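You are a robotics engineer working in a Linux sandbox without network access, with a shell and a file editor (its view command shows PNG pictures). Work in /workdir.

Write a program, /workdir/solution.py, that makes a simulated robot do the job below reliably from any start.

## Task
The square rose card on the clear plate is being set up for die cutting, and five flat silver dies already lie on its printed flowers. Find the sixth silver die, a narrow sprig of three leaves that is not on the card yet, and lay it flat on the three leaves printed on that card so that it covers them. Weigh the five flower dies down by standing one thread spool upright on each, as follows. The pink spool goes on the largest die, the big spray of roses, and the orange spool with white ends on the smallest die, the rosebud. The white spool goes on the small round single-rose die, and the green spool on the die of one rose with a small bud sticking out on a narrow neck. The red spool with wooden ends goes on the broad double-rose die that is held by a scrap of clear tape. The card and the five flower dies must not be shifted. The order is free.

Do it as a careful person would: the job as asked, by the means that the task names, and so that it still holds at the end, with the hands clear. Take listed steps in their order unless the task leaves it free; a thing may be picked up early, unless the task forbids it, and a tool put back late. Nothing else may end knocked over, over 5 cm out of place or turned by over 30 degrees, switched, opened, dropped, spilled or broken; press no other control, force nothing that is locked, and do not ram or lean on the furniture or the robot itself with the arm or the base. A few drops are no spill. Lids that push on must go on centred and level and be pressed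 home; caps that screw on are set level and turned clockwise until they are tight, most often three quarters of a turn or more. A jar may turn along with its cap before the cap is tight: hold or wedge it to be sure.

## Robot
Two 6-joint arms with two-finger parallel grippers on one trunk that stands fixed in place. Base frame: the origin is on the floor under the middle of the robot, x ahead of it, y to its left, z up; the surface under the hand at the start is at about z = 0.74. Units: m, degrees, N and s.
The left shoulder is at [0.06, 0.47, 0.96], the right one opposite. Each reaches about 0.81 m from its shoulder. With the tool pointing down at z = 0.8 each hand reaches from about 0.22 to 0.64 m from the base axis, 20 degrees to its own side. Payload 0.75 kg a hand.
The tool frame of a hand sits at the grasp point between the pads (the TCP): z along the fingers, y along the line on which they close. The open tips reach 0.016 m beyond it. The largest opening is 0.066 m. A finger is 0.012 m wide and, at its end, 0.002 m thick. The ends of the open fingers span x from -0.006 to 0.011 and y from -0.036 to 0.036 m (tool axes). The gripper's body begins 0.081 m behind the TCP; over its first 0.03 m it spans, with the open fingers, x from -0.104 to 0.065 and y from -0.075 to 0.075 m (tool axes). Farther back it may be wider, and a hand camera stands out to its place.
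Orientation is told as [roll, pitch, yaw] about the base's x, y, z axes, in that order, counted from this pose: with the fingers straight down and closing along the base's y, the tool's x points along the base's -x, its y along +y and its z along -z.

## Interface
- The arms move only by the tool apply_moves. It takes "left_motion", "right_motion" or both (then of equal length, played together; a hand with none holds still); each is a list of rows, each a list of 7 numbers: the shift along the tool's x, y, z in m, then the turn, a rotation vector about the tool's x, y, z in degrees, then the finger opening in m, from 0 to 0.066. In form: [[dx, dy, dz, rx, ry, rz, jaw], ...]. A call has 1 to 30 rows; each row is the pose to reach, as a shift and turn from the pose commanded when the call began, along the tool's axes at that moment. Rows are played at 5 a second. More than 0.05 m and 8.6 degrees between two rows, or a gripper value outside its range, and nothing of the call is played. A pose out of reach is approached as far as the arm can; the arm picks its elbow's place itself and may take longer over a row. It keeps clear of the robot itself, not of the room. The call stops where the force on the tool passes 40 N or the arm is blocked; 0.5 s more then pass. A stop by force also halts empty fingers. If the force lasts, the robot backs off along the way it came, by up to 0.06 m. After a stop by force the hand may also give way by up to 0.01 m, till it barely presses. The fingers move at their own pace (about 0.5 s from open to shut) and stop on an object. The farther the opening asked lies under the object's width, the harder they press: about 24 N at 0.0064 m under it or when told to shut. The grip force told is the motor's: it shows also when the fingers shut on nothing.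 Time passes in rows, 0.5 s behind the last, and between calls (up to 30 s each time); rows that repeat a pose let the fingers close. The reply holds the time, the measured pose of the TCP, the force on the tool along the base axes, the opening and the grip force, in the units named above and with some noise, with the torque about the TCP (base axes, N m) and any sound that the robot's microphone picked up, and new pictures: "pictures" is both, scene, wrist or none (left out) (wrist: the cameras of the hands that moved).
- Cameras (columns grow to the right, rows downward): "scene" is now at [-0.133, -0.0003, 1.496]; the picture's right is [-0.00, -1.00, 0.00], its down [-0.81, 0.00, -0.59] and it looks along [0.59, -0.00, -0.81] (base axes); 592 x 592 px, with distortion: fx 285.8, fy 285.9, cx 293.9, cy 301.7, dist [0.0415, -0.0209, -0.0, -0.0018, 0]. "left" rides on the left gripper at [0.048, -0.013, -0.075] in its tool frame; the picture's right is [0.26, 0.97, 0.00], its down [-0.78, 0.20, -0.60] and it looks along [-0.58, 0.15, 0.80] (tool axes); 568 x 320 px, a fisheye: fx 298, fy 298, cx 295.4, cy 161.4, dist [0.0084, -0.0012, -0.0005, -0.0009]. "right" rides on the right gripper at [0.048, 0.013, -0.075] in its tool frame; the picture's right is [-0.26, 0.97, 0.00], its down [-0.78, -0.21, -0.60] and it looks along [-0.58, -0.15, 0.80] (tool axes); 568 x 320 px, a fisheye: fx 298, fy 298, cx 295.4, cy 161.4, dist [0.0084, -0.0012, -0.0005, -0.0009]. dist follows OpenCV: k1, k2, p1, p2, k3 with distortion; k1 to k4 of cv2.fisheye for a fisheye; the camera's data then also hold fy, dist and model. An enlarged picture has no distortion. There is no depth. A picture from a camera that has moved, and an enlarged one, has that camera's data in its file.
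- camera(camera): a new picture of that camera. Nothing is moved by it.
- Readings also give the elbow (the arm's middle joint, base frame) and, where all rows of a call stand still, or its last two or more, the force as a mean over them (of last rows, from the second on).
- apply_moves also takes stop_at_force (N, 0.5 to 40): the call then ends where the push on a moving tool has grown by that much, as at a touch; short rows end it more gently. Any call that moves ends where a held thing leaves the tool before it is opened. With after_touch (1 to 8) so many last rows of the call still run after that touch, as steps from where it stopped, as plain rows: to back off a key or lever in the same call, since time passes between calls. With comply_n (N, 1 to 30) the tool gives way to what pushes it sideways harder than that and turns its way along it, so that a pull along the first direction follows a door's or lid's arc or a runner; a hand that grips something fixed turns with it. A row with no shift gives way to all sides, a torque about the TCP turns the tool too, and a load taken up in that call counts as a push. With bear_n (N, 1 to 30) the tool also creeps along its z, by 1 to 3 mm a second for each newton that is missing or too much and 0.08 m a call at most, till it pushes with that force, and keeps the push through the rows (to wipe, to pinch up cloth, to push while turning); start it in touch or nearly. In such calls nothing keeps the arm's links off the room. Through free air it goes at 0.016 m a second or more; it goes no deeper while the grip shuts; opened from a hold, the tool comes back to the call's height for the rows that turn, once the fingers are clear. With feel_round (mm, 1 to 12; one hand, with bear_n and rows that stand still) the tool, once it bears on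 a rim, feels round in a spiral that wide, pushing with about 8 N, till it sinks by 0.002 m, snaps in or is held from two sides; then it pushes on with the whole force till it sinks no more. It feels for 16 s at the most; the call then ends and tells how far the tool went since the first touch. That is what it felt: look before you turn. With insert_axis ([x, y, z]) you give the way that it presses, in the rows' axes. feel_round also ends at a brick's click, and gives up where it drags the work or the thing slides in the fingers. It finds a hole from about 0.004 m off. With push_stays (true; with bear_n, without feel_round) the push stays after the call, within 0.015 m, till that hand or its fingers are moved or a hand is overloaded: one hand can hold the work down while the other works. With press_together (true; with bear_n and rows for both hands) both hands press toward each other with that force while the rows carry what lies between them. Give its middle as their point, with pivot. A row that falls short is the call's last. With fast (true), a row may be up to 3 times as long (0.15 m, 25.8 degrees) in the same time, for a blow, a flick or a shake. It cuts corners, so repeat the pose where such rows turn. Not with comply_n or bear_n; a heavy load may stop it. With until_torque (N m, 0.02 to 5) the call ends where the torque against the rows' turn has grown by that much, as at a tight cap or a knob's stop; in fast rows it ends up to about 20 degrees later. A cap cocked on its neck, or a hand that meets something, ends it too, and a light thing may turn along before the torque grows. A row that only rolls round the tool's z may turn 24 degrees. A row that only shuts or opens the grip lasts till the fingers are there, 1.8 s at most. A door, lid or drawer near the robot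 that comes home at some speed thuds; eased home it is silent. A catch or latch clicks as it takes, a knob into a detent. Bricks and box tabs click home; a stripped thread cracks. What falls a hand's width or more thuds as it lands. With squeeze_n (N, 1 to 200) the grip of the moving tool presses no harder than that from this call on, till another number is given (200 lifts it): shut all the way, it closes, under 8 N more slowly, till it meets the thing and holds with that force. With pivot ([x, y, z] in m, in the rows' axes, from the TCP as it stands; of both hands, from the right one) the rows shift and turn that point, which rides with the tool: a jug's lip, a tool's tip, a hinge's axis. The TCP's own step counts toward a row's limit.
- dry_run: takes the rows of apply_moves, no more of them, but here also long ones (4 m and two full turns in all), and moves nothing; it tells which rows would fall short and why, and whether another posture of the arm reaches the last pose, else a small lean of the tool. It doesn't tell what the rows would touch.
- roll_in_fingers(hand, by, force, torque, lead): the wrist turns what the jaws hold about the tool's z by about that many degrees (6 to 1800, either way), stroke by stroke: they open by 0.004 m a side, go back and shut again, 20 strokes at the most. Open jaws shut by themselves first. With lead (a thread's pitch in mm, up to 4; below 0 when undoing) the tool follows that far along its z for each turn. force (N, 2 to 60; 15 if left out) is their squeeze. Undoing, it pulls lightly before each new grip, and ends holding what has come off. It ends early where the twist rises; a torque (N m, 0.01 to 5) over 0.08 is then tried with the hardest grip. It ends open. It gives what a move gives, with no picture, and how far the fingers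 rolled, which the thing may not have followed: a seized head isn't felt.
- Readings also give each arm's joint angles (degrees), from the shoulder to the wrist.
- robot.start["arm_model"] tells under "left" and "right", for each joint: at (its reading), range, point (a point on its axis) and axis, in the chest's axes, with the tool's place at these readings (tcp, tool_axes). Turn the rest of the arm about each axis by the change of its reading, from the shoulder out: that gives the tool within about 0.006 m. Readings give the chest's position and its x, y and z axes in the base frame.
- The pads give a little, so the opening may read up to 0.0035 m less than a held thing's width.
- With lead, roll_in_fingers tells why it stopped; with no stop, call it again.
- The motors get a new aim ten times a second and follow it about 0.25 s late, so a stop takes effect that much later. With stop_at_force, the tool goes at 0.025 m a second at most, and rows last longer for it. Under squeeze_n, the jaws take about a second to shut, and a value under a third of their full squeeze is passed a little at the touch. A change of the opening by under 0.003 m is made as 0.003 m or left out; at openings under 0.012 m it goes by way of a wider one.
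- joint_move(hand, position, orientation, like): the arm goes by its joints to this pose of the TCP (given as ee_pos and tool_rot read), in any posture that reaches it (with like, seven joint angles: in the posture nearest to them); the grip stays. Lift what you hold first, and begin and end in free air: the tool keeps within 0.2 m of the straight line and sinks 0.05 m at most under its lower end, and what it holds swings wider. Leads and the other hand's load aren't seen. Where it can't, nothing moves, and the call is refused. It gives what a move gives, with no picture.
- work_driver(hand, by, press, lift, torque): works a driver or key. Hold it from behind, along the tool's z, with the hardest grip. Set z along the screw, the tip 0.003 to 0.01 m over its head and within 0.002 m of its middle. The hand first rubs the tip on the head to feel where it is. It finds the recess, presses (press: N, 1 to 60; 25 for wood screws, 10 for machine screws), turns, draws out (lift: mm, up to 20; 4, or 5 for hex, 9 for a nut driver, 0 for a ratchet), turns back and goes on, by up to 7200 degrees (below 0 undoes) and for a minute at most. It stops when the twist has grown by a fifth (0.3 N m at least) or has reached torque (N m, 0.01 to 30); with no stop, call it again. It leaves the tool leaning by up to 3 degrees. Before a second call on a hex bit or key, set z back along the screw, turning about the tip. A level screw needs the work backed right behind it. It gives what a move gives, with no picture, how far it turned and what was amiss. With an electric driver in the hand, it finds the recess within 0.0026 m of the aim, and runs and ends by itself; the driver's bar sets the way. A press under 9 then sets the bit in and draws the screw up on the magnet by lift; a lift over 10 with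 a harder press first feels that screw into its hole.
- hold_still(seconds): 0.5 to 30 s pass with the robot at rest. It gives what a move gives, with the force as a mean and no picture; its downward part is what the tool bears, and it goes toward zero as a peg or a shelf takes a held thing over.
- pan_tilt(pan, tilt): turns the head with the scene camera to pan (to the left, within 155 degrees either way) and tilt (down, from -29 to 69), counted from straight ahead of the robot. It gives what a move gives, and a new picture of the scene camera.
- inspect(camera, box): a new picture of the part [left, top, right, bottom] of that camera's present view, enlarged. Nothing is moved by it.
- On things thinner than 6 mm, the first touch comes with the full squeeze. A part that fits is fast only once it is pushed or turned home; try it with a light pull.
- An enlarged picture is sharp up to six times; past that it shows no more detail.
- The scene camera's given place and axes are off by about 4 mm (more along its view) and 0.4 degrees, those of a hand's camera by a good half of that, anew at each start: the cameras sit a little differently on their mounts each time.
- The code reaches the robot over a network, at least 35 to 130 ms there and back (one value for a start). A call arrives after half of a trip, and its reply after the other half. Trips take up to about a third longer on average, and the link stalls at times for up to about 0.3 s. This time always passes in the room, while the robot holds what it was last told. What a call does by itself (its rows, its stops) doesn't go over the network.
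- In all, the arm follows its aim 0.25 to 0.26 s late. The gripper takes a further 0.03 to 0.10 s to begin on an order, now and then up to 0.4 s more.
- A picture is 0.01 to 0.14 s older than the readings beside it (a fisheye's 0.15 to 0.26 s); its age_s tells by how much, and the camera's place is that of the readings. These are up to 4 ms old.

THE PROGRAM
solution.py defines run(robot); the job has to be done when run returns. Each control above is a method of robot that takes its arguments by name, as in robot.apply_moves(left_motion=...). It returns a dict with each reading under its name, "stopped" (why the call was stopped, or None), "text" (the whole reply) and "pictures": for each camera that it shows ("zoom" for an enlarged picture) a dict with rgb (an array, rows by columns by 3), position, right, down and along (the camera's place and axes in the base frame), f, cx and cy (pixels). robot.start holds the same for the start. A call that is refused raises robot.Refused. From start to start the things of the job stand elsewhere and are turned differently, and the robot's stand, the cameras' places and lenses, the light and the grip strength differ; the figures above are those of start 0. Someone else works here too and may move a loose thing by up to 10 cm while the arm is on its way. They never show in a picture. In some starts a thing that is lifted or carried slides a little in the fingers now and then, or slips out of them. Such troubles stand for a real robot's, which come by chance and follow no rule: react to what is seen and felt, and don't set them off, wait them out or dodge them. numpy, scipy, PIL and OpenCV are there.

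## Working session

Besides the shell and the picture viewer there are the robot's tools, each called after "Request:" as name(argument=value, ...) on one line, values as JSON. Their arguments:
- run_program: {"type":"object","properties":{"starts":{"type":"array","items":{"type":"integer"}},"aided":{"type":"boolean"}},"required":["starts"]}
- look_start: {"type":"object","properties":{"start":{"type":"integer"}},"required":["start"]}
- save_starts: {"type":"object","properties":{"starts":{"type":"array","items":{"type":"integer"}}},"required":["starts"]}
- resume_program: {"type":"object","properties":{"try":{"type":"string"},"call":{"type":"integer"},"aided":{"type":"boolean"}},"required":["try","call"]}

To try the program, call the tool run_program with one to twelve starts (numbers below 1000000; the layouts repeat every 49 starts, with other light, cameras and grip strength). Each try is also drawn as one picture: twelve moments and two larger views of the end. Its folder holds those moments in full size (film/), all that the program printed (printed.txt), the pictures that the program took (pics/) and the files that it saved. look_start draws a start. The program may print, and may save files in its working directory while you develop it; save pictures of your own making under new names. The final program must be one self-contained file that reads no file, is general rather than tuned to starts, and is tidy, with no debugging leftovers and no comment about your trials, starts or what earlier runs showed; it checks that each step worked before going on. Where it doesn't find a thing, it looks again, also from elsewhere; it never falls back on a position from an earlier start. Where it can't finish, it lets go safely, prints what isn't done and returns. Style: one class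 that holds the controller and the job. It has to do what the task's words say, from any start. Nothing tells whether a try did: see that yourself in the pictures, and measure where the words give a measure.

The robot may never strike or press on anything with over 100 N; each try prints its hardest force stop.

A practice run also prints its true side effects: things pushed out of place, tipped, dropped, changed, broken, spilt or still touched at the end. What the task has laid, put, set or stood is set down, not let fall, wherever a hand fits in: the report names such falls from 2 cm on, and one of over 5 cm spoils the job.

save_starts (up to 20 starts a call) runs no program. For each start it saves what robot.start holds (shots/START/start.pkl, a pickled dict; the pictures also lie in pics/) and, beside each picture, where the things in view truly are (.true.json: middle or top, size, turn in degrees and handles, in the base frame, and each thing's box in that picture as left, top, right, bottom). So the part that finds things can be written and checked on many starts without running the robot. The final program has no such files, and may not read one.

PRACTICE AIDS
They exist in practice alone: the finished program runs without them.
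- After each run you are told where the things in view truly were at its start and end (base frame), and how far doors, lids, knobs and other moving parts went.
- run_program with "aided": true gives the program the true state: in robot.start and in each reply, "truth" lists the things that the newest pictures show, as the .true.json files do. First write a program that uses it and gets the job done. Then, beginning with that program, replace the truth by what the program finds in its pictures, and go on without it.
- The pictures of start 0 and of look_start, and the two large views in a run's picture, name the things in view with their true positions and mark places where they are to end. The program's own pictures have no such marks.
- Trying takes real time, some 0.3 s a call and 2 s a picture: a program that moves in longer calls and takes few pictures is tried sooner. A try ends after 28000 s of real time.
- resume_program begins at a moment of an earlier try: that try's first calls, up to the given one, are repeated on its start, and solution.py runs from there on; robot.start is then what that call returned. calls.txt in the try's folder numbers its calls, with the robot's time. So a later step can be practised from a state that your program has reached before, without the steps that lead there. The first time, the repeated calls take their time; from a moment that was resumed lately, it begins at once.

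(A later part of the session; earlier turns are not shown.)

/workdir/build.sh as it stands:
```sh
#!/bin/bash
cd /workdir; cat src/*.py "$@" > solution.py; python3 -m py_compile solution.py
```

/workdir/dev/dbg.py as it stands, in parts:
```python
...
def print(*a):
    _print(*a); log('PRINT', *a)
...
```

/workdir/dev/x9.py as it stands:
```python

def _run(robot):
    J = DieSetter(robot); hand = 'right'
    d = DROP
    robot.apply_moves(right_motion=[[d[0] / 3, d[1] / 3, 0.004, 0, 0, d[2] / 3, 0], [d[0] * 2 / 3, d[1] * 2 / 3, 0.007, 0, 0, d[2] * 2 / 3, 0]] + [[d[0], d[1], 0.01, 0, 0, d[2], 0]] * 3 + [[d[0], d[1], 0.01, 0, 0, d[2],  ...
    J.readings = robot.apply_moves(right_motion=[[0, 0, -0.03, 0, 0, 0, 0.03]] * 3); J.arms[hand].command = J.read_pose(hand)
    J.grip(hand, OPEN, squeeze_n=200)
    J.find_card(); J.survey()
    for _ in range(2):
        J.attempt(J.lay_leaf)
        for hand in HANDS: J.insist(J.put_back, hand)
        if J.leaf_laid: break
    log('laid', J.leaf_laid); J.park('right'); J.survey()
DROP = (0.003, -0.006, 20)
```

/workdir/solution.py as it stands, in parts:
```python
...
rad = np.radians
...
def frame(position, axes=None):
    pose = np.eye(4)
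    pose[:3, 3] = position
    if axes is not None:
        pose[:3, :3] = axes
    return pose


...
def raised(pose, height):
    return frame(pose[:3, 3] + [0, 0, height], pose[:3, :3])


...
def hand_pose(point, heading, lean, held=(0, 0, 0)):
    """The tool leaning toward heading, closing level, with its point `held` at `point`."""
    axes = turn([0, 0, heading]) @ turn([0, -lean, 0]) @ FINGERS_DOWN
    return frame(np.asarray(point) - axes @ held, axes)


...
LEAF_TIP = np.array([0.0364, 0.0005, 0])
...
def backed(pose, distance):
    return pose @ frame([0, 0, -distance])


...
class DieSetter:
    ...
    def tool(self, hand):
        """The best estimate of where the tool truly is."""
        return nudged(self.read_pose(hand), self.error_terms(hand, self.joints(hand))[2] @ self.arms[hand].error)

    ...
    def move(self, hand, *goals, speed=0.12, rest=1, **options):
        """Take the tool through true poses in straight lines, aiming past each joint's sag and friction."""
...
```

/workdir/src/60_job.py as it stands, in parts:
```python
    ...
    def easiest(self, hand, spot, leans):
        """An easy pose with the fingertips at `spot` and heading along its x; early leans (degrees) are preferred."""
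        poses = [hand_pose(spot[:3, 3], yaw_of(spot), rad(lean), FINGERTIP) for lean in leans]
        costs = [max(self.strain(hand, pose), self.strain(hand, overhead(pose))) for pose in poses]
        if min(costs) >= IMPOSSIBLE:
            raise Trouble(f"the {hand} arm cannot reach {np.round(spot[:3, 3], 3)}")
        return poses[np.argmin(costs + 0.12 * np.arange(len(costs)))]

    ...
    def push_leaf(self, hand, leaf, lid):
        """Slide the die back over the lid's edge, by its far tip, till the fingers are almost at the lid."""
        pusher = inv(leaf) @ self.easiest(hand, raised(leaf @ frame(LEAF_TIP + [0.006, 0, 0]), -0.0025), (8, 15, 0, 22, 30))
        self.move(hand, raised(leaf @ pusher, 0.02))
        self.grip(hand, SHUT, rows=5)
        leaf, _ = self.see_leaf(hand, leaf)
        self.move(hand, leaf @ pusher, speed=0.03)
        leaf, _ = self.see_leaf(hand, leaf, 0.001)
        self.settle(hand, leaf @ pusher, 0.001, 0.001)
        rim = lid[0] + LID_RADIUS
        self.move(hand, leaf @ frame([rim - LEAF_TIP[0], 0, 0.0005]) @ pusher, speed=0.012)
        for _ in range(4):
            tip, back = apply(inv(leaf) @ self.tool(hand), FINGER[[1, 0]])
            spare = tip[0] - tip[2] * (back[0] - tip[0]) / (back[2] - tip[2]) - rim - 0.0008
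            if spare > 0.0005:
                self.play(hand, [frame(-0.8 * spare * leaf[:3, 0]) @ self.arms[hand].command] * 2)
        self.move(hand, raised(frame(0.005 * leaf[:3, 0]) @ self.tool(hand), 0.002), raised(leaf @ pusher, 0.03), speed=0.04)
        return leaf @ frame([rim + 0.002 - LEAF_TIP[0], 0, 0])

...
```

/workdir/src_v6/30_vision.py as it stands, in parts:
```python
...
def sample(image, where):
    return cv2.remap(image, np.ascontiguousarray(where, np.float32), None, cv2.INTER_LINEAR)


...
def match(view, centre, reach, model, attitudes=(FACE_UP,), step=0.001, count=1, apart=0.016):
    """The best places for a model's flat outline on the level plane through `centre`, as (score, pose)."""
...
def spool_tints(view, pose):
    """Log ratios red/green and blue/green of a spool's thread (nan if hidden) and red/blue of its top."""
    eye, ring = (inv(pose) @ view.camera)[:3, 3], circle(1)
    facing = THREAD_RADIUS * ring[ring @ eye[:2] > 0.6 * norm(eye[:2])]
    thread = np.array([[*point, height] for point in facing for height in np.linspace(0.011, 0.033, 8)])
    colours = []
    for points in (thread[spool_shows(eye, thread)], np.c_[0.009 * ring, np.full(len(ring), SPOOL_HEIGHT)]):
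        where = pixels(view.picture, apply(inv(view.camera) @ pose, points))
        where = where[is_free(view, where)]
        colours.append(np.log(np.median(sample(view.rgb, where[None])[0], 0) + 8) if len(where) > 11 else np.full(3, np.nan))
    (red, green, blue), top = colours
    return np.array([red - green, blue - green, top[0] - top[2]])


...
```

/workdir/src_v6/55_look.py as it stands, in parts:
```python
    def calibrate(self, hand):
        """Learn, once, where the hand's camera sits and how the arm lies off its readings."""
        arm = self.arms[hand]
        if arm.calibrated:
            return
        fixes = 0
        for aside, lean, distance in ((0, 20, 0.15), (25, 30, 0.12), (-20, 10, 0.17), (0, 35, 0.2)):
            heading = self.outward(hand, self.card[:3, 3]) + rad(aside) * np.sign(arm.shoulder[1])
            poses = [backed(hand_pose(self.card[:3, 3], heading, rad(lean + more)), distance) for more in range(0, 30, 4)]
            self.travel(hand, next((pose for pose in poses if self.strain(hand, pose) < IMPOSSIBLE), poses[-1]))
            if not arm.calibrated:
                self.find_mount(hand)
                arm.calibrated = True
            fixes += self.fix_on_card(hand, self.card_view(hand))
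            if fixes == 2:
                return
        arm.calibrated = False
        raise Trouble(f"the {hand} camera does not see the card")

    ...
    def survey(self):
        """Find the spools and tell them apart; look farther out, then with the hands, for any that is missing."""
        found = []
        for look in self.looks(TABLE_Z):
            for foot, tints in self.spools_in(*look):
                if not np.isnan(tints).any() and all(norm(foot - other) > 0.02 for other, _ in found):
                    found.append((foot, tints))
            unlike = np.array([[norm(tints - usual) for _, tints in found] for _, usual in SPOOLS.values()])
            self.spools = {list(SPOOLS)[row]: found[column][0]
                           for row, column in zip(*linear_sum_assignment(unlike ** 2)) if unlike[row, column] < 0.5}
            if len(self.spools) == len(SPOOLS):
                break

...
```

```bash
cd /workdir && python3 - <<'EOF'
def sub(p, a, b):
    s=open(p).read(); assert s.count(a)==1, (p,a); open(p,'w').write(s.replace(a,b))
sub('src/30_vision.py','''        colours.append(np.log(np.median(sample(view.rgb, where[None])[0], 0) + 8) if len(where) > 11 else np.full(3, np.nan))
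''','''        if len(where) < 12:
            return None
        colours.append(np.log(np.median(sample(view.rgb, where[None])[0], 0) + 8))
''')
sub('src/30_vision.py','"""Log ratios red/green and blue/green of a spool\'s thread (nan if hidden) and red/blue of its top."""','"""Log ratios red/green and blue/green of a spool\'s thread and red/blue of its top; None if it is hidden."""')
sub('src/55_look.py','if not np.isnan(tints).any() and all(','if tints is not None and all(')
sub('src/55_look.py','''            poses = [backed(hand_pose(self.card[:3, 3], heading, rad(lean + more)), distance) for more in range(0, 30, 4)]
''','''            leans = rad(range(lean, lean + 30, 4))
            poses = [backed(hand_pose(self.card[:3, 3], heading, angle), distance) for angle in leans]
''')
sub('src/60_job.py','''        pusher = inv(leaf) @ self.easiest(hand, raised(leaf @ frame(LEAF_TIP + [0.006, 0, 0]), -0.0025), (8, 15, 0, 22, 30))
''','''        behind = raised(leaf @ frame(LEAF_TIP + [0.006, 0, 0]), -0.0025)
        pusher = inv(leaf) @ self.easiest(hand, behind, (8, 15, 0, 22, 30))
''')
sub('src/60_job.py','''        self.move(hand, raised(frame(0.005 * leaf[:3, 0]) @ self.tool(hand), 0.002), raised(leaf @ pusher, 0.03), speed=0.04)
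''','''        clear = raised(frame(0.005 * leaf[:3, 0]) @ self.tool(hand), 0.002)
        self.move(hand, clear, raised(leaf @ pusher, 0.03), speed=0.04)
''')
s=open('src/55_look.py').read().lstrip('\n'); open('src/55_look.py','w').write('\n'+s)
EOF
./build.sh; awk 'length>120{print FILENAME": "FNR": "length}' solution.py
python3 - <<'EOF'
import ast,re,collections
src=open('/workdir/solution.py').read()
t=ast.parse(src)
names=set()
for n in ast.walk(t):
    if isinstance(n,(ast.FunctionDef,ast.ClassDef)): names.add(n.name)
for n in t.body:
    if isinstance(n,ast.Assign):
        for x in ast.walk(n.targets[0]):
            if isinstance(x,ast.Name): names.add(x.id)
    if isinstance(n,(ast.Import,ast.ImportFrom)):
        for a in n.names: names.add(a.asname or a.name)
for n in sorted(names):
    if len(re.findall(r'\b'+re.escape(n)+r'\b',src))<2: print('unused',n)
# unused locals / args
for f in ast.walk(t):
    if isinstance(f,ast.FunctionDef):
        st=collections.Counter(); ld=collections.Counter()
        for x in ast.walk(f):
            if isinstance(x,ast.Name): (ld if isinstance(x.ctx,ast.Load) else st)[x.id]+=1
        for a in f.args.args: st[a.arg]+=1
        for k in st:
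            if not ld[k] and k not in('_','self'): print(f.name,'unused local',k)
L=src.split('\n')
for i,l in enumerate(L):
    if re.match(r'(def|class) ',l) and not (L[i-1]=='' and L[i-2]=='' and L[i-3]!='') and not L[i-1].startswith('#'): print('blank',i+1,l)
    if re.match(r'    def ',l) and L[i-1]=='' and L[i-2]=='': print('dblank',i+1,l)
print(len(L))
EOF
grep -n -B3 -A3 "^# Outlines in mm" solution.py | cut -c1-100; grep -n -B4 -A2 "^TABLE_Z" solution.py
```

```text
unused __init__
blank 24 def frame(position, axes=None):
blank 537 def hand_points(opening):
1445
127-    return np.array([moments["m10"], moments["m01"]]) / moments["m00"] / 1000
128-
129-
130:# Outlines in mm: of the flower dies and the print about the card's middle, of the leaf die abou
131-FLOWER_DIES = {
132-    "rose spray": outline("""
133-        18.9,12.9 17.7,4.3 13.7,2.3 13.3,0.5 19.3,-0.5 20.7,-2.9 16.1,-7.5 10.5,-8.9 10.5,-10.5
177-    26.8,-6.5 33.5,-3.8 36.4,0.8 28.5,5.4 26.4,5.9 19.4,5.2 13.9,0.9 11.0,0.8 13.8,4.2 12.9,7.1
178-    9.4,7.1 6.5,2.4 3.4,7.7 2.2,9.1 -5.8,11.5 -12.8,10.6 -12.5,7.4 -13.4,5.8 -18.8,7.9 -24.9,7.7
179-    -26.7,7.3 -32.6,3.3 -36.7,-0.8""")
180-
181:TABLE_Z = 0.7403
182-CARD_Z = 0.7457
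183-CARD_HALF = 0.0762
```

```bash
cd /workdir && sed -i 's/^DROP = .*/DROP = (0.003, -0.008, 0)/' dev/x9.py && ./build.sh dev/dbg.py dev/x9.py && cat dev/r.sh dev/fin.py
```

```text
#!/bin/bash
cd /workdir; d=$(ls -d runs/* | tail -1); grep -v "#\|  move\|survey\|grip\|settle" $d/log.txt | cut -c1-130 | tail -n +${2:-1} | head -${1:-40}
import sys,re,glob,numpy as np
# troubles and final errors from the TRUE lines of aided logs
EXP={'rose spray die':(-3,2),'rose and bud die':(-3,-4),'double rose die':(-1,0),'single rose die':(0,1),'rosebud die':(-1,3)}
for d in sys.argv[1:]:
    L=open(d+'/log.txt').read().splitlines(); C=open(d+'/calls.txt').read().splitlines()
    print('==',d,'calls',len(C), C[-1].split()[1],'s', 'overhang',[l.split('[')[1].split()[0] for l in L if 'see_overhang' in l])
    for l in L:
        if any(k in l for k in ('PRINT','STOPPED','SOUND')) or ('TRUE' in l and 'die' in l and 'leaf' not in l) or ('TRUE' in l and ('card' in l or 'lid' in l)): print('  ',l.strip()[:150])
    print('   last leaf',[l.strip()[19:] for l in L if 'TRUE leaf' in l][-1:])
```

Request:
resume_program(try="038_start6", call=51, aided=true)

```text
start 6: the program ran to its end; ended at 215 s after 65 calls; force stops 0; side effects: none; picture: runs/062_start6/film.png
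truly, at the start (base frame, m): leaf trio die middle [0.521, -0.251, 0.837], turned -90.0 degrees; leaves printed on the pink topper top [0.525, -0.056, 0.746], turned -92.0 degrees; thread spool middle [0.322, 0.175, 0.762], turned -95.0 degrees; rose spray die middle [0.47, 0.021, 0.746], turned -92.0 degrees; thread spool middle [0.333, -0.134, 0.762], turned 92.0 degrees; rose and bud die middle [0.444, -0.038, 0.746], turned -92.0 degrees; thread spool middle [0.315, 0.113, 0.762], turned -155.0 degrees; double rose die middle [0.528, 0.043, 0.746], turned -92.0 degrees; thread spool middle [0.401, 0.232, 0.762], turned -82.0 degrees; single rose die middle [0.54, -0.014, 0.746], turned -92.0 degrees; thread spool middle [0.306, -0.06, 0.762], turned -43.0 degrees; rosebud die middle [0.492, -0.048, 0.746], turned -92.0 degrees; bead jar lid middle [0.52, -0.25, 0.829], turned -90.0 degrees; lamp head middle [0.627, 0.163, 1.196], turned to -0.0 degrees (shut 0.0, open 60.0); bead jar middle [0.52, -0.25, 0.786], turned -90.0 degrees; brown non-stick liner middle [0.474, 0.034, 0.74], turned -90.0 degrees
truly, at the end (base frame, m): leaf trio die middle [0.524, -0.055, 0.746], turned -93.0 degrees; leaves printed on the pink topper top [0.525, -0.056, 0.746], turned -92.0 degrees; thread spool middle [0.322, 0.175, 0.762], turned -95.0 degrees; rose spray die middle [0.47, 0.021, 0.746], turned -92.0 degrees; thread spool middle [0.333, -0.134, 0.762], turned 92.0 degrees; rose and bud die middle [0.444, -0.038, 0.746], turned -92.0 degrees; thread spool middle [0.315, 0.113, 0.762], turned -155.0 degrees; double rose die middle [0.528, 0.043, 0.746], turned -92.0 degrees; thread spool middle [0.401, 0.232, 0.762], turned -82.0 degrees; single rose die middle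 [0.54, -0.014, 0.746], turned -92.0 degrees; thread spool middle [0.306, -0.06, 0.762], turned -43.0 degrees; rosebud die middle [0.492, -0.047, 0.746], turned -92.0 degrees; frosted plastic shim middle [0.341, 0.424, 0.74], turned -52.0 degrees; bead jar lid middle [0.52, -0.25, 0.829], turned -90.0 degrees; bead jar middle [0.52, -0.25, 0.786], turned -90.0 degrees; clear grid ruler middle [0.585, 0.374, 0.741], turned 23.0 degrees
truly, parts that move: lamp head turns from 0 (shut) to 60 (open) degrees: -0 at the start, -0 to -0 on the way, -0 at the end
```

```bash
cd /workdir && ./build.sh && grep -n "open(\|pickle\|truth\|log(\"" solution.py; wc -l solution.py; cp solution.py final_v1.py
```

```text
1444 solution.py
```

Request:
run_program(starts=[235,236,237,238,239,240,241,242,243,244])

```text
start 235: the program ran to its end; ended at 296 s after 200 calls; force stops 0; side effects: none; picture: runs/063_start235/film.png
truly, at the start (base frame, m): leaf trio die middle [0.471, -0.251, 0.837], turned -90.0 degrees; leaves printed on the pink topper top [0.475, -0.056, 0.746], turned -92.0 degrees; thread spool middle [0.264, 0.235, 0.762], turned 88.0 degrees; rose spray die middle [0.42, 0.021, 0.746], turned -92.0 degrees; thread spool middle [0.286, -0.178, 0.762], turned 38.0 degrees; rose and bud die middle [0.394, -0.038, 0.746], turned -92.0 degrees; thread spool middle [0.252, 0.091, 0.762], turned 152.0 degrees; double rose die middle [0.478, 0.043, 0.746], turned -92.0 degrees; thread spool middle [0.379, 0.224, 0.762], turned 64.0 degrees; single rose die middle [0.49, -0.014, 0.746], turned -92.0 degrees; thread spool middle [0.265, -0.098, 0.762], turned -90.0 degrees; rosebud die middle [0.442, -0.048, 0.746], turned -92.0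 degrees; bead jar lid middle [0.47, -0.25, 0.829], turned -90.0 degrees; brown non-stick liner middle [0.424, 0.034, 0.74], turned -90.0 degrees; lamp head middle [0.577, 0.163, 1.196], turned to -0.0 degrees (shut 0.0, open 60.0); bead jar middle [0.47, -0.25, 0.786], turned -90.0 degrees
truly, at the end (base frame, m): leaf trio die middle [0.474, -0.056, 0.746], turned -93.0 degrees; thread spool middle [0.417, 0.022, 0.768], turned -174.0 degrees; rose spray die middle [0.42, 0.021, 0.746], turned -92.0 degrees; thread spool middle [0.392, -0.04, 0.768], turned -30.0 degrees; rose and bud die middle [0.394, -0.038, 0.746], turned -92.0 degrees; thread spool middle [0.475, 0.043, 0.768], turned -120.0 degrees; double rose die middle [0.478, 0.043, 0.746], turned -92.0 degrees; thread spool middle [0.488, -0.013, 0.768], turned 103.0 degrees; single rose die middle [0.49, -0.014, 0.746], turned -92.0 degrees; thread spool middle [0.44, -0.045, 0.768], turned -175.0 degrees; rosebud die middle [0.442, -0.048, 0.746], turned -92.0 degrees; bead jar lid middle [0.47, -0.25, 0.829], turned -90.0 degrees; frosted plastic shim middle [0.291, 0.424, 0.74], turned -52.0 degrees; bead jar middle [0.47, -0.25, 0.786], turned -90.0 degrees; clear grid ruler middle [0.535, 0.374, 0.741], turned 23.0 degrees; lamp switch middle [0.611, 0.258, 0.786], turned to 9.0 degrees (shut -9.0, open 9.0)
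truly, parts that move: lamp head turns from 0 (shut) to 60 (open) degrees: -0 at the start, -0 to -0 on the way, -0 at the end; lamp switch turns from -9 (shut) to 9 (open) degrees: 9 at the start, 9 to 9 on the way, 9 at the end
the orange spool is not where it was seen

start 236: the program ran to its end; ended at 280 s after 190 calls; force stops 0; side effects: none; picture: runs/063_start236/film.png
truly, at the start (base frame, m): leaf trio die middle [0.521, -0.251, 0.837], turned -90.0 degrees; leaves printed on the pink topper top [0.525, -0.056, 0.746], turned -92.0 degrees; thread spool middle [0.314, 0.242, 0.762], turned 145.0 degrees; rose spray die middle [0.47, 0.021, 0.746], turned -92.0 degrees; thread spool middle [0.315, -0.164, 0.762], turned -124.0 degrees; rose and bud die middle [0.444, -0.038, 0.746], turned -92.0 degrees; thread spool middle [0.308, 0.088, 0.762], turned 62.0 degrees; double rose die middle [0.528, 0.043, 0.746], turned -92.0 degrees; thread spool middle [0.333, 0.154, 0.762], turned 115.0 degrees; single rose die middle [0.54, -0.014, 0.746], turned -92.0 degrees; thread spool middle [0.306, -0.047, 0.762], turned 8.0 degrees; rosebud die middle [0.492, -0.048, 0.746], turned -92.0 degrees; brown non-stick liner middle [0.474, 0.034, 0.74], turned -90.0 degrees; lamp head middle [0.627, 0.163, 1.196], turned to -0.0 degrees (shut 0.0, open 60.0); scored cutting plate middle [0.468, 0.001, 0.744], turned -91.0 degrees; pink rose topper card middle [0.489, 0.001, 0.746], turned -92.0 degrees
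truly, at the end (base frame, m): leaf trio die middle [0.524, -0.056, 0.746], turned -92.0 degrees; leaves printed on the pink topper top [0.525, -0.056, 0.746], turned -92.0 degrees; thread spool middle [0.466, 0.022, 0.768], turned -161.0 degrees; rose spray die middle [0.47, 0.021, 0.746], turned -92.0 degrees; thread spool middle [0.444, -0.04, 0.768], turned -156.0 degrees; rose and bud die middle [0.444, -0.038, 0.746], turned -92.0 degrees; thread spool middle [0.528, 0.045, 0.768], turned 107.0 degrees; double rose die middle [0.528, 0.043, 0.746], turned -92.0 degrees; thread spool middle [0.539, -0.014, 0.768], turned 90.0 degrees; single rose die middle [0.54, -0.014, 0.746], turned -92.0 degrees; thread spool middle [0.49, -0.046, 0.768], turned -27.0 degrees; rosebud die middle [0.492, -0.048, 0.746], turned -92.0 degrees; frosted plastic shim middle [0.341, 0.424, 0.74], turned -52.0 degrees; bead jar lid middle [0.52, -0.25, 0.829], turned -90.0 degrees; bead jar middle [0.52, -0.25, 0.786], turned -90.0 degrees; clear grid ruler middle [0.585, 0.374, 0.741], turned 23.0 degrees
truly, parts that move: lamp head turns from 0 (shut) to 60 (open) degrees: -0 at the start, -0 to -0 on the way, -0 at the end

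start 237: the program ran to its end; ended at 332 s after 239 calls; force stops 3, the hardest at 40 N; side effects: none; picture: runs/063_start237/film.png
truly, at the start (base frame, m): leaf trio die middle [0.521, -0.251, 0.837], turned -90.0 degrees; leaves printed on the pink topper top [0.525, -0.056, 0.746], turned -92.0 degrees; thread spool middle [0.373, 0.201, 0.762], turned 174.0 degrees; rose spray die middle [0.47, 0.021, 0.746], turned -92.0 degrees; thread spool middle [0.334, -0.113, 0.762], turned -78.0 degrees; rose and bud die middle [0.444, -0.038, 0.746], turned -92.0 degrees; thread spool middle [0.307, 0.07, 0.762], turned 166.0 degrees; double rose die middle [0.528, 0.043, 0.746], turned -92.0 degrees; thread spool middle [0.446, 0.232, 0.762], turned -149.0 degrees; single rose die middle [0.54, -0.014, 0.746], turned -92.0 degrees; thread spool middle [0.297, -0.002, 0.762], turned 79.0 degrees; rosebud die middle [0.492, -0.048, 0.746], turned -92.0 degrees; brown non-stick liner middle [0.474, 0.034, 0.74], turned -90.0 degrees; scored cutting plate middle [0.468, 0.001, 0.744], turned -91.0 degrees; bead jar lid middle [0.52, -0.25, 0.829], turned -90.0 degrees; pink rose topper card middle [0.489, 0.001, 0.746], turned -92.0 degrees
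truly, at the end (base frame, m): leaf trio die middle [0.526, -0.055, 0.746], turned -93.0 degrees; leaves printed on the pink topper top [0.527, -0.056, 0.746], turned -92.0 degrees; thread spool middle [0.467, 0.023, 0.768], turned -173.0 degrees; rose spray die middle [0.471, 0.021, 0.746], turned -92.0 degrees; thread spool middle [0.442, -0.042, 0.768], turned -105.0 degrees; rose and bud die middle [0.445, -0.039, 0.746], turned -92.0 degrees; thread spool middle [0.53, 0.047, 0.768], turned -158.0 degrees; double rose die middle [0.529, 0.043, 0.746], turned -92.0 degrees; thread spool middle [0.541, -0.011, 0.768], turned -120.0 degrees; single rose die middle [0.542, -0.014, 0.746], turned -92.0 degrees; thread spool middle [0.494, -0.044, 0.768], turned 40.0 degrees; rosebud die middle [0.498, -0.044, 0.746], turned -91.0 degrees; frosted plastic shim middle [0.341, 0.424, 0.74], turned -52.0 degrees; bead jar lid middle [0.52, -0.25, 0.829], turned -90.0 degrees; bead jar middle [0.52, -0.25, 0.786], turned -90.0 degrees; clear grid ruler middle [0.585, 0.374, 0.741], turned 23.0 degrees
truly, parts that move: lamp switch turns from -9 (shut) to 9 (open) degrees: 9 at the start, 9 to 9 on the way, 9 at the end
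the white spool is not where it was seen
the left arm was stopped: stopped in row 3 (left hand): the force on the tool passed its limit at 40 N (the readings are from after the stop); the commanded pose is now the measured one
the right arm was stopped: stopped in row 12 (right hand): the force on the tool passed its limit at 40 N (the readings are from after the stop) (hand on the other arm); the commanded pose is now the measured one
the left arm was stopped: stopped in row 3 (left hand): the force on the tool passed its limit at 40 N (the readings are from after the stop); the commanded pose is now the measured one
the orange spool is not to be seen

start 238: the program ran to its end; ended at 281 s after 194 calls; force stops 0; side effects: none; picture: runs/063_start238/film.png
truly, at the start (base frame, m): leaf trio die middle [0.471, -0.251, 0.837], turned -90.0 degrees; leaves printed on the pink topper top [0.475, -0.056, 0.746], turned -92.0 degrees; thread spool middle [0.245, 0.242, 0.762], turned -65.0 degrees; rose spray die middle [0.42, 0.021, 0.746], turned -92.0 degrees; thread spool middle [0.292, -0.102, 0.762], turned -83.0 degrees; rose and bud die middle [0.394, -0.038, 0.746], turned -92.0 degrees; thread spool middle [0.259, 0.067, 0.762], turned 3.0 degrees; double rose die middle [0.478, 0.043, 0.746], turned -92.0 degrees; thread spool middle [0.363, 0.239, 0.762], turned 59.0 degrees; single rose die middle [0.49, -0.014, 0.746], turned -92.0 degrees; thread spool middle [0.257, -0.005, 0.762], turned -136.0 degrees; rosebud die middle [0.442, -0.048, 0.746], turned -92.0 degrees; bead jar lid middle [0.47, -0.25, 0.829], turned -90.0 degrees; lamp head middle [0.577, 0.163, 1.196], turned to -0.0 degrees (shut 0.0, open 60.0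); brown non-stick liner middle [0.424, 0.034, 0.74], turned -90.0 degrees; scored cutting plate middle [0.418, 0.001, 0.744], turned -91.0 degrees
truly, at the end (base frame, m): leaf trio die middle [0.474, -0.056, 0.746], turned -93.0 degrees; leaves printed on the pink topper top [0.475, -0.056, 0.746], turned -92.0 degrees; thread spool middle [0.415, 0.021, 0.768], turned 36.0 degrees; rose spray die middle [0.42, 0.021, 0.746], turned -92.0 degrees; thread spool middle [0.393, -0.041, 0.768], turned -139.0 degrees; rose and bud die middle [0.394, -0.038, 0.746], turned -92.0 degrees; thread spool middle [0.478, 0.041, 0.768], turned 36.0 degrees; double rose die middle [0.478, 0.043, 0.746], turned -92.0 degrees; thread spool middle [0.489, -0.012, 0.768], turned 108.0 degrees; single rose die middle [0.49, -0.014, 0.746], turned -92.0 degrees; thread spool middle [0.44, -0.045, 0.768], turned 165.0 degrees; rosebud die middle [0.442, -0.048, 0.746], turned -92.0 degrees; bead jar lid middle [0.47, -0.25, 0.829], turned -90.0 degrees; frosted plastic shim middle [0.291, 0.424, 0.74], turned -52.0 degrees; bead jar middle [0.47, -0.25, 0.786], turned -90.0 degrees; clear grid ruler middle [0.535, 0.374, 0.741], turned 23.0 degrees
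truly, parts that move: lamp head turns from 0 (shut) to 60 (open) degrees: -0 at the start, -0 to -0 on the way, -0 at the end; lamp switch turns from -9 (shut) to 9 (open) degrees: 9 at the start, 9 to 9 on the way, 9 at the end
the red spool is not where it was seen

start 239: the program ran to its end; ended at 299 s after 220 calls; force stops 0; side effects: none; picture: runs/063_start239/film.png
truly, at the start (base frame, m): leaf trio die middle [0.521, -0.301, 0.837], turned -90.0 degrees; leaves printed on the pink topper top [0.525, -0.106, 0.746], turned -92.0 degrees; thread spool middle [0.325, 0.094, 0.762], turned 11.0 degrees; rose spray die middle [0.47, -0.029, 0.746], turned -92.0 degrees; thread spool middle [0.335, -0.2, 0.762], turned 96.0 degrees; rose and bud die middle [0.444, -0.088, 0.746], turned -92.0 degrees; thread spool middle [0.295, 0.018, 0.762], turned 35.0 degrees; double rose die middle [0.528, -0.007, 0.746], turned -92.0 degrees; thread spool middle [0.42, 0.196, 0.762], turned 26.0 degrees; single rose die middle [0.54, -0.064, 0.746], turned -92.0 degrees; thread spool middle [0.329, -0.088, 0.762], turned -143.0 degrees; rosebud die middle [0.492, -0.098, 0.746], turned -92.0 degrees; brown non-stick liner middle [0.474, -0.016, 0.74], turned -90.0 degrees; scored cutting plate middle [0.468, -0.049, 0.744], turned -91.0 degrees; pink rose topper card middle [0.489, -0.049, 0.746], turned -92.0 degrees; pink silicone mat middle [0.508, -0.038, 0.741], turned -90.0 degrees
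truly, at the end (base frame, m): leaf trio die middle [0.525, -0.106, 0.746], turned -92.0 degrees; thread spool middle [0.467, -0.027, 0.768], turned 14.0 degrees; rose spray die middle [0.47, -0.029, 0.746], turned -92.0 degrees; thread spool middle [0.441, -0.092, 0.768], turned 76.0 degrees; rose and bud die middle [0.444, -0.088, 0.746], turned -92.0 degrees; thread spool middle [0.525, -0.006, 0.768], turned 89.0 degrees; double rose die middle [0.528, -0.007, 0.746], turned -92.0 degrees; thread spool middle [0.54, -0.063, 0.768], turned -39.0 degrees; single rose die middle [0.54, -0.064, 0.746], turned -92.0 degrees; thread spool middle [0.491, -0.095, 0.768], turned -157.0 degrees; rosebud die middle [0.492, -0.098, 0.746], turned -92.0 degrees; frosted plastic shim middle [0.341, 0.374, 0.74], turned -52.0 degrees; bead jar lid middle [0.52, -0.3, 0.829], turned -90.0 degrees; bead jar middle [0.52, -0.3, 0.786], turned -90.0 degrees; clear grid ruler middle [0.585, 0.324, 0.741], turned 23.0 degrees; smooth top plate middle [0.365, 0.655, 0.742], turned -2.0 degrees

start 240: the program ran to its end; ended at 265 s after 200 calls; force stops 0; side effects: none; picture: runs/063_start240/film.png
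truly, at the start (base frame, m): leaf trio die middle [0.521, -0.201, 0.837], turned -90.0 degrees; leaves printed on the pink topper top [0.525, -0.006, 0.746], turned -92.0 degrees; thread spool middle [0.318, 0.298, 0.762], turned -80.0 degrees; rose spray die middle [0.47, 0.071, 0.746], turned -92.0 degrees; thread spool middle [0.305, -0.129, 0.762], turned 34.0 degrees; rose and bud die middle [0.444, 0.012, 0.746], turned -92.0 degrees; thread spool middle [0.331, 0.142, 0.762], turned 108.0 degrees; double rose die middle [0.528, 0.093, 0.746], turned -92.0 degrees; thread spool middle [0.45, 0.293, 0.762], turned 34.0 degrees; single rose die middle [0.54, 0.036, 0.746], turned -92.0 degrees; thread spool middle [0.311, -0.024, 0.762], turned 37.0 degrees; rosebud die middle [0.492, 0.002, 0.746], turned -92.0 degrees; lamp head middle [0.627, 0.213, 1.196], turned to -0.0 degrees (shut 0.0, open 60.0); brown non-stick liner middle [0.474, 0.084, 0.74], turned -90.0 degrees; scored cutting plate middle [0.468, 0.051, 0.744], turned -91.0 degrees; pink rose topper card middle [0.489, 0.051, 0.746], turned -92.0 degrees
truly, at the end (base frame, m): leaf trio die middle [0.524, -0.007, 0.746], turned -93.0 degrees; thread spool middle [0.468, 0.072, 0.768], turned -90.0 degrees; rose spray die middle [0.47, 0.071, 0.746], turned -92.0 degrees; thread spool middle [0.442, 0.009, 0.768], turned -28.0 degrees; rose and bud die middle [0.444, 0.012, 0.746], turned -92.0 degrees; thread spool middle [0.527, 0.092, 0.768], turned 128.0 degrees; double rose die middle [0.528, 0.093, 0.746], turned -92.0 degrees; thread spool middle [0.539, 0.037, 0.768], turned 67.0 degrees; single rose die middle [0.54, 0.036, 0.746], turned -92.0 degrees; thread spool middle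 [0.489, 0.004, 0.768], turned 2.0 degrees; rosebud die middle [0.49, 0.001, 0.746], turned -93.0 degrees; frosted plastic shim middle [0.341, 0.474, 0.74], turned -52.0 degrees; bead jar lid middle [0.52, -0.2, 0.829], turned -90.0 degrees; bead jar middle [0.52, -0.2, 0.786], turned -90.0 degrees; clear grid ruler middle [0.585, 0.424, 0.741], turned 23.0 degrees; lamp head middle [0.627, 0.213, 1.196], turned to -0.0 degrees (shut 0.0, open 60.0)
truly, parts that move: lamp head turns from 0 (shut) to 60 (open) degrees: -0 at the start, -0 to -0 on the way, -0 at the end; lamp switch turns from -9 (shut) to 9 (open) degrees: 9 at the start, 9 to 9 on the way, 9 at the end

start 241: the program ran to its end; ended at 271 s after 198 calls; force stops 0; side effects: none; picture: runs/063_start241/film.png
truly, at the start (base frame, m): leaf trio die middle [0.521, -0.201, 0.837], turned -90.0 degrees; leaves printed on the pink topper top [0.525, -0.006, 0.746], turned -92.0 degrees; thread spool middle [0.342, 0.287, 0.762], turned 163.0 degrees; rose spray die middle [0.47, 0.071, 0.746], turned -92.0 degrees; thread spool middle [0.338, -0.068, 0.762], turned -132.0 degrees; rose and bud die middle [0.444, 0.012, 0.746], turned -92.0 degrees; thread spool middle [0.319, 0.186, 0.762], turned 172.0 degrees; double rose die middle [0.528, 0.093, 0.746], turned -92.0 degrees; thread spool middle [0.418, 0.28, 0.762], turned -116.0 degrees; single rose die middle [0.54, 0.036, 0.746], turned -92.0 degrees; thread spool middle [0.31, 0.002, 0.762], turned -157.0 degrees; rosebud die middle [0.492, 0.002, 0.746], turned -92.0 degrees; lamp head middle [0.627, 0.213, 1.196], turned to -0.0 degrees (shut 0.0, open 60.0); brown non-stick liner middle [0.474, 0.084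, 0.74], turned -90.0 degrees; scored cutting plate middle [0.468, 0.051, 0.744], turned -91.0 degrees; pink rose topper card middle [0.489, 0.051, 0.746], turned -92.0 degrees
truly, at the end (base frame, m): leaf trio die middle [0.523, -0.006, 0.746], turned -93.0 degrees; thread spool middle [0.465, 0.075, 0.768], turned 162.0 degrees; rose spray die middle [0.47, 0.071, 0.746], turned -92.0 degrees; thread spool middle [0.442, 0.009, 0.768], turned -110.0 degrees; rose and bud die middle [0.444, 0.012, 0.746], turned -92.0 degrees; thread spool middle [0.528, 0.094, 0.768], turned -148.0 degrees; double rose die middle [0.528, 0.093, 0.746], turned -92.0 degrees; thread spool middle [0.54, 0.037, 0.768], turned 179.0 degrees; single rose die middle [0.54, 0.036, 0.746], turned -92.0 degrees; thread spool middle [0.49, 0.005, 0.768], turned 169.0 degrees; rosebud die middle [0.492, 0.002, 0.746], turned -92.0 degrees; frosted plastic shim middle [0.341, 0.474, 0.74], turned -52.0 degrees; bead jar lid middle [0.52, -0.2, 0.829], turned -90.0 degrees; bead jar middle [0.52, -0.2, 0.786], turned -90.0 degrees; clear grid ruler middle [0.585, 0.424, 0.741], turned 23.0 degrees; lamp head middle [0.627, 0.213, 1.196], turned to -0.0 degrees (shut 0.0, open 60.0)
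truly, parts that move: lamp head turns from 0 (shut) to 60 (open) degrees: -0 at the start, -0 to -0 on the way, -0 at the end

start 242: the program ran to its end; ended at 274 s after 194 calls; force stops 0; side effects: none; picture: runs/063_start242/film.png
truly, at the start (base frame, m): leaf trio die middle [0.571, -0.201, 0.837], turned -90.0 degrees; leaves printed on the pink topper top [0.575, -0.006, 0.746], turned -92.0 degrees; thread spool middle [0.35, 0.235, 0.762], turned -96.0 degrees; rose spray die middle [0.52, 0.071, 0.746], turned -92.0 degrees; thread spool middle [0.344, -0.118, 0.762], turned -100.0 degrees; rose and bud die middle [0.494, 0.012, 0.746], turned -92.0 degrees; thread spool middle [0.377, 0.111, 0.762], turned 24.0 degrees; double rose die middle [0.578, 0.093, 0.746], turned -92.0 degrees; thread spool middle [0.416, 0.271, 0.762], turned 29.0 degrees; single rose die middle [0.59, 0.036, 0.746], turned -92.0 degrees; thread spool middle [0.361, -0.034, 0.762], turned 68.0 degrees; rosebud die middle [0.542, 0.002, 0.746], turned -92.0 degrees; brown non-stick liner middle [0.524, 0.084, 0.74], turned -90.0 degrees; scored cutting plate middle [0.518, 0.051, 0.744], turned -91.0 degrees; pink rose topper card middle [0.539, 0.051, 0.746], turned -92.0 degrees; pink silicone mat middle [0.558, 0.062, 0.741], turned -90.0 degrees
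truly, at the end (base frame, m): leaf trio die middle [0.573, -0.006, 0.746], turned -93.0 degrees; thread spool middle [0.518, 0.072, 0.768], turned -58.0 degrees; rose spray die middle [0.52, 0.071, 0.746], turned -92.0 degrees; thread spool middle [0.492, 0.009, 0.768], turned -62.0 degrees; rose and bud die middle [0.494, 0.012, 0.746], turned -92.0 degrees; thread spool middle [0.578, 0.092, 0.768], turned -5.0 degrees; double rose die middle [0.578, 0.093, 0.746], turned -92.0 degrees; thread spool middle [0.589, 0.038, 0.768], turned 95.0 degrees; single rose die middle [0.59, 0.036, 0.746], turned -92.0 degrees; thread spool middle [0.539, 0.005, 0.768], turned 93.0 degrees; frosted plastic shim middle [0.391, 0.474, 0.74], turned -52.0 degrees; bead jar lid middle [0.57, -0.2, 0.829], turned -90.0 degrees; bead jar middle [0.57, -0.2, 0.786], turned -90.0 degrees; clear grid ruler middle [0.635, 0.424, 0.741], turned 23.0 degrees; brown non-stick liner middle [0.524, 0.084, 0.74], turned -90.0 degrees; lamp head middle [0.677, 0.213, 1.196], turned to -0.0 degrees (shut 0.0, open 60.0)
truly, parts that move: lamp head turns from 0 (shut) to 60 (open) degrees: -0 at the start, -0 to -0 on the way, -0 at the end

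start 243: the program ran to its end; ended at 313 s after 226 calls; force stops 0; side effects: none; picture: runs/063_start243/film.png
truly, at the start (base frame, m): leaf trio die middle [0.521, -0.301, 0.837], turned -90.0 degrees; leaves printed on the pink topper top [0.525, -0.106, 0.746], turned -92.0 degrees; thread spool middle [0.341, 0.162, 0.762], turned 140.0 degrees; rose spray die middle [0.47, -0.029, 0.746], turned -92.0 degrees; thread spool middle [0.3, -0.122, 0.762], turned 114.0 degrees; rose and bud die middle [0.444, -0.088, 0.746], turned -92.0 degrees; thread spool middle [0.306, 0.027, 0.762], turned 98.0 degrees; double rose die middle [0.528, -0.007, 0.746], turned -92.0 degrees; thread spool middle [0.394, 0.195, 0.762], turned 162.0 degrees; single rose die middle [0.54, -0.064, 0.746], turned -92.0 degrees; thread spool middle [0.321, -0.065, 0.762], turned 51.0 degrees; rosebud die middle [0.492, -0.098, 0.746], turned -92.0 degrees; brown non-stick liner middle [0.474, -0.016, 0.74], turned -90.0 degrees; lamp head middle [0.627, 0.113, 1.196], turned to -0.0 degrees (shut 0.0, open 60.0); scored cutting plate middle [0.468, -0.049, 0.744], turned -91.0 degrees; pink rose topper card middle [0.489, -0.049, 0.746], turned -92.0 degrees
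truly, at the end (base frame, m): leaf trio die middle [0.525, -0.106, 0.746], turned -93.0 degrees; leaves printed on the pink topper top [0.525, -0.106, 0.746], turned -92.0 degrees; thread spool middle [0.466, -0.028, 0.768], turned -172.0 degrees; rose spray die middle [0.47, -0.029, 0.746], turned -92.0 degrees; thread spool middle [0.441, -0.092, 0.768], turned 63.0 degrees; rose and bud die middle [0.444, -0.088, 0.746], turned -92.0 degrees; thread spool middle [0.529, -0.007, 0.768], turned 68.0 degrees; double rose die middle [0.528, -0.007, 0.746], turned -92.0 degrees; thread spool middle [0.538, -0.063, 0.768], turned 103.0 degrees; single rose die middle [0.54, -0.064, 0.746], turned -92.0 degrees; thread spool middle [0.491, -0.095, 0.768], turned 24.0 degrees; rosebud die middle [0.492, -0.098, 0.746], turned -92.0 degrees; frosted plastic shim middle [0.341, 0.374, 0.74], turned -52.0 degrees; bead jar lid middle [0.52, -0.3, 0.829], turned -90.0 degrees; bead jar middle [0.52, -0.3, 0.786], turned -90.0 degrees; clear grid ruler middle [0.585, 0.324, 0.741], turned 23.0 degrees
truly, parts that move: lamp head turns from 0 (shut) to 60 (open) degrees: -0 at the start, -0 to -0 on the way, -0 at the end
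the white spool is not where it was seen

start 244: the program ran to its end; ended at 275 s after 195 calls; force stops 0; side effects: none; picture: runs/063_start244/film.png
truly, at the start (base frame, m): leaf trio die middle [0.521, -0.251, 0.837], turned -90.0 degrees; leaves printed on the pink topper top [0.525, -0.056, 0.746], turned -92.0 degrees; thread spool middle [0.335, 0.189, 0.762], turned -140.0 degrees; rose spray die middle [0.47, 0.021, 0.746], turned -92.0 degrees; thread spool middle [0.329, -0.172, 0.762], turned 86.0 degrees; rose and bud die middle [0.444, -0.038, 0.746], turned -92.0 degrees; thread spool middle [0.325, 0.13, 0.762], turned -35.0 degrees; double rose die middle [0.528, 0.043, 0.746], turned -92.0 degrees; thread spool middle [0.448, 0.239, 0.762], turned 64.0 degrees; single rose die middle [0.54, -0.014, 0.746], turned -92.0 degrees; thread spool middle [0.295, -0.03, 0.762], turned -57.0 degrees; rosebud die middle [0.492, -0.048, 0.746], turned -92.0 degrees; bead jar lid middle [0.52, -0.25, 0.829], turned -90.0 degrees; bead jar middle [0.52, -0.25, 0.786], turned -90.0 degrees; scored cutting plate middle [0.468, 0.001, 0.744], turned -91.0 degrees; pink rose topper card middle [0.489, 0.001, 0.746], turned -92.0 degrees
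truly, at the end (base frame, m): leaf trio die middle [0.523, -0.057, 0.746], turned -93.0 degrees; leaves printed on the pink topper top [0.525, -0.056, 0.746], turned -92.0 degrees; thread spool middle [0.466, 0.022, 0.768], turned -92.0 degrees; rose spray die middle [0.47, 0.021, 0.746], turned -92.0 degrees; thread spool middle [0.442, -0.041, 0.768], turned 57.0 degrees; rose and bud die middle [0.444, -0.038, 0.746], turned -92.0 degrees; thread spool middle [0.528, 0.044, 0.768], turned 16.0 degrees; double rose die middle [0.528, 0.043, 0.746], turned -92.0 degrees; thread spool middle [0.539, -0.012, 0.768], turned 110.0 degrees; single rose die middle [0.54, -0.014, 0.746], turned -92.0 degrees; thread spool middle [0.491, -0.044, 0.768], turned -105.0 degrees; rosebud die middle [0.492, -0.047, 0.746], turned -92.0 degrees; frosted plastic shim middle [0.34, 0.424, 0.74], turned -52.0 degrees; bead jar lid middle [0.52, -0.25, 0.829], turned -90.0 degrees; bead jar middle [0.52, -0.25, 0.786], turned -90.0 degrees; clear grid ruler middle [0.585, 0.374, 0.741], turned 23.0 degrees
truly, parts that move: lamp head turns from 0 (shut) to 60 (open) degrees: -0 at the start, -0 to -0 on the way, -0 at the end; lamp switch turns from -9 (shut) to 9 (open) degrees: 9 at the start, 9 to 9 on the way, 9 at the end
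```

View /workdir/runs/063_start237/film.png

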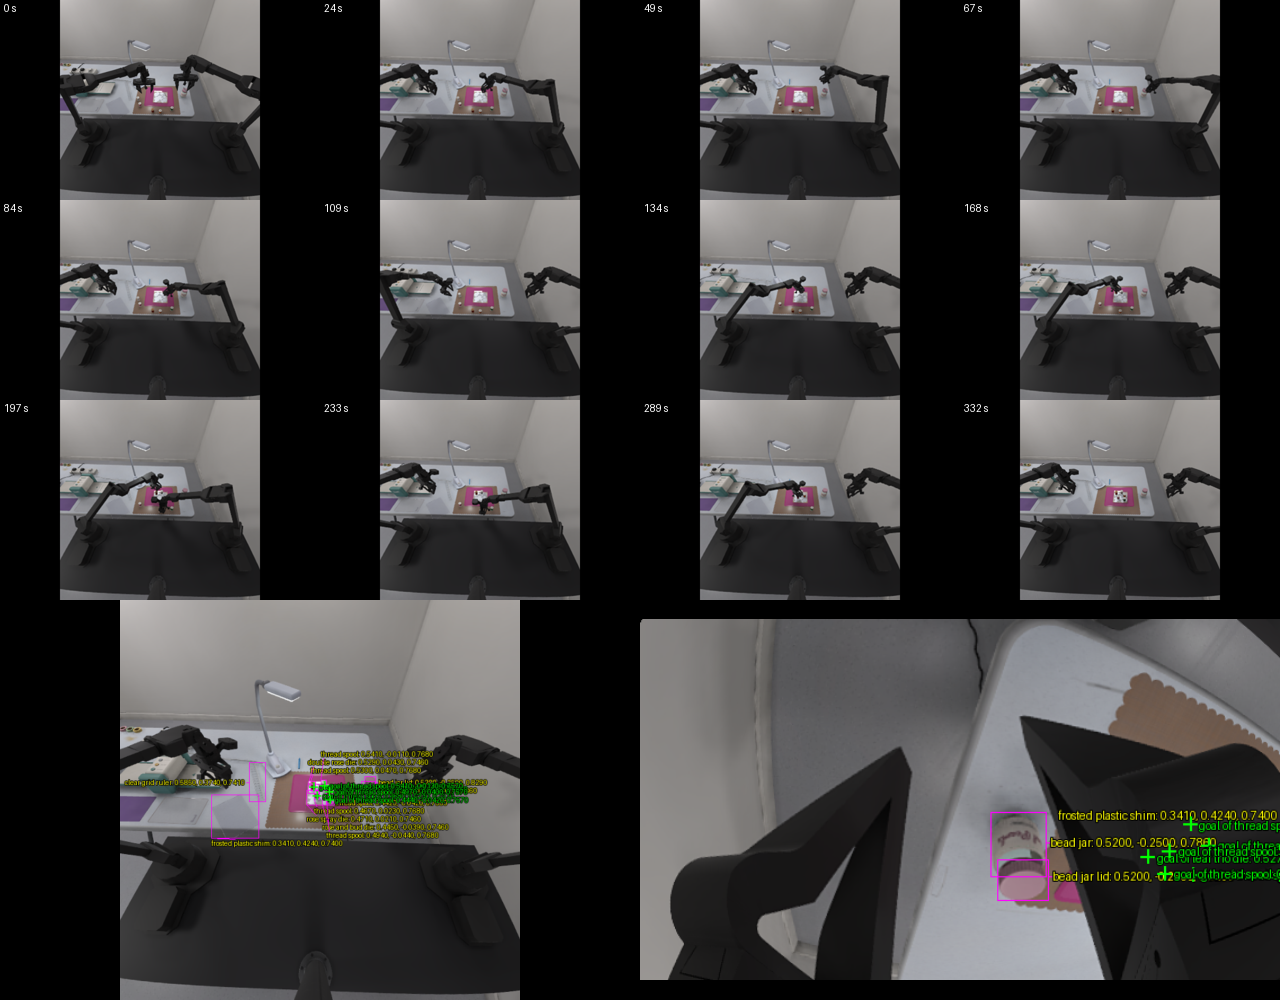

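```bash
cd /workdir && cat runs/063_start237/printed.txt | cut -c1-200; grep -n -i "stop" runs/063_start237/calls.txt | cut -c1-220 | head; sed -n 95,175p runs/063_start237/calls.txt | cut -c1-130
```

```text
the white spool is not where it was seen
the left arm was stopped: stopped in row 3 (left hand): the force on the tool passed its limit at 40 N (the readings are from after the stop); the commanded pose is now the measured one
the right arm was stopped: stopped in row 12 (right hand): the force on the tool passed its limit at 40 N (the readings are from after the stop) (hand on the other arm); the commanded pose is now the 
the left arm was stopped: stopped in row 3 (left hand): the force on the tool passed its limit at 40 N (the readings are from after the stop); the commanded pose is now the measured one
the orange spool is not to be seen
95 139.2 s apply_moves
96 140.2 s apply_moves
97 141.2 s apply_moves
98 142.2 s apply_moves
99 143.6 s apply_moves
100 146.0 s apply_moves
101 146.1 s camera
102 150.3 s apply_moves
103 150.3 s inspect
104 150.9 s inspect
105 154.4 s apply_moves
106 154.5 s camera
107 156.8 s apply_moves
108 156.9 s camera
109 159.3 s apply_moves
110 159.3 s camera
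111 161.3 s apply_moves
112 163.6 s apply_moves
113 163.7 s inspect
114 167.6 s apply_moves
115 167.7 s inspect
116 168.1 s camera
117 170.1 s apply_moves
118 170.2 s inspect
119 171.5 s apply_moves
120 172.4 s apply_moves
121 173.4 s apply_moves
122 174.4 s apply_moves
123 175.4 s apply_moves
124 177.0 s apply_moves
125 179.4 s apply_moves
126 179.4 s camera
127 180.7 s apply_moves
128 184.1 s apply_moves
129 184.2 s camera
130 187.1 s apply_moves
131 187.2 s camera
132 189.3 s apply_moves
133 189.4 s camera
134 190.8 s apply_moves
135 192.1 s apply_moves
136 193.3 s apply_moves
137 195.1 s apply_moves
138 196.9 s apply_moves
139 196.9 s inspect
140 200.3 s apply_moves
141 202.7 s apply_moves
142 203.5 s joint_move
143 206.3 s apply_moves
144 208.7 s apply_moves
145 210.1 s apply_moves
146 214.1 s apply_moves
147 215.2 s apply_moves
148 217.0 s apply_moves
149 217.8 s joint_move
150 221.2 s apply_moves
151 221.3 s inspect
152 222.0 s inspect
153 225.9 s apply_moves
154 226.0 s camera
155 228.2 s apply_moves
156 228.2 s camera
157 230.4 s apply_moves
158 230.5 s camera
159 231.8 s apply_moves
160 233.0 s apply_moves
161 234.2 s apply_moves
162 235.4 s apply_moves
163 237.2 s apply_moves
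164 239.0 s apply_moves
165 239.0 s inspect
166 243.0 s apply_moves
167 243.1 s inspect
168 243.5 s camera
169 245.4 s apply_moves
170 245.5 s inspect
171 247.9 s apply_moves
172 247.9 s inspect
173 248.3 s camera
174 250.3 s apply_moves
175 250.4 s inspect
```

```bash
cd /workdir && ./build.sh dev/dbg.py; ls runs/063_start237 runs/063_start237/film; ls runs/063_start237/pics | sed -n 50,75p
```

```text
runs/063_start237:
calls.txt
film
film.png
pics
printed.txt
solution.py

runs/063_start237/film:
00_0s.png
01_24s.png
02_49s.png
03_67s.png
04_84s.png
05_109s.png
06_134s.png
07_168s.png
08_197s.png
09_233s.png
10_289s.png
11_332s.png
073_right.png
074_zoom.json
074_zoom.png
077_zoom.json
077_zoom.png
078_zoom.json
078_zoom.png
082_left.json
082_left.png
084_left.json
084_left.png
085_left.json
085_left.png
088_left.json
088_left.png
091_left.json
091_left.png
093_left.json
093_left.png
096_zoom.json
096_zoom.png
097_zoom.json
097_zoom.png
099_left.json
099_left.png
102_left.json
```

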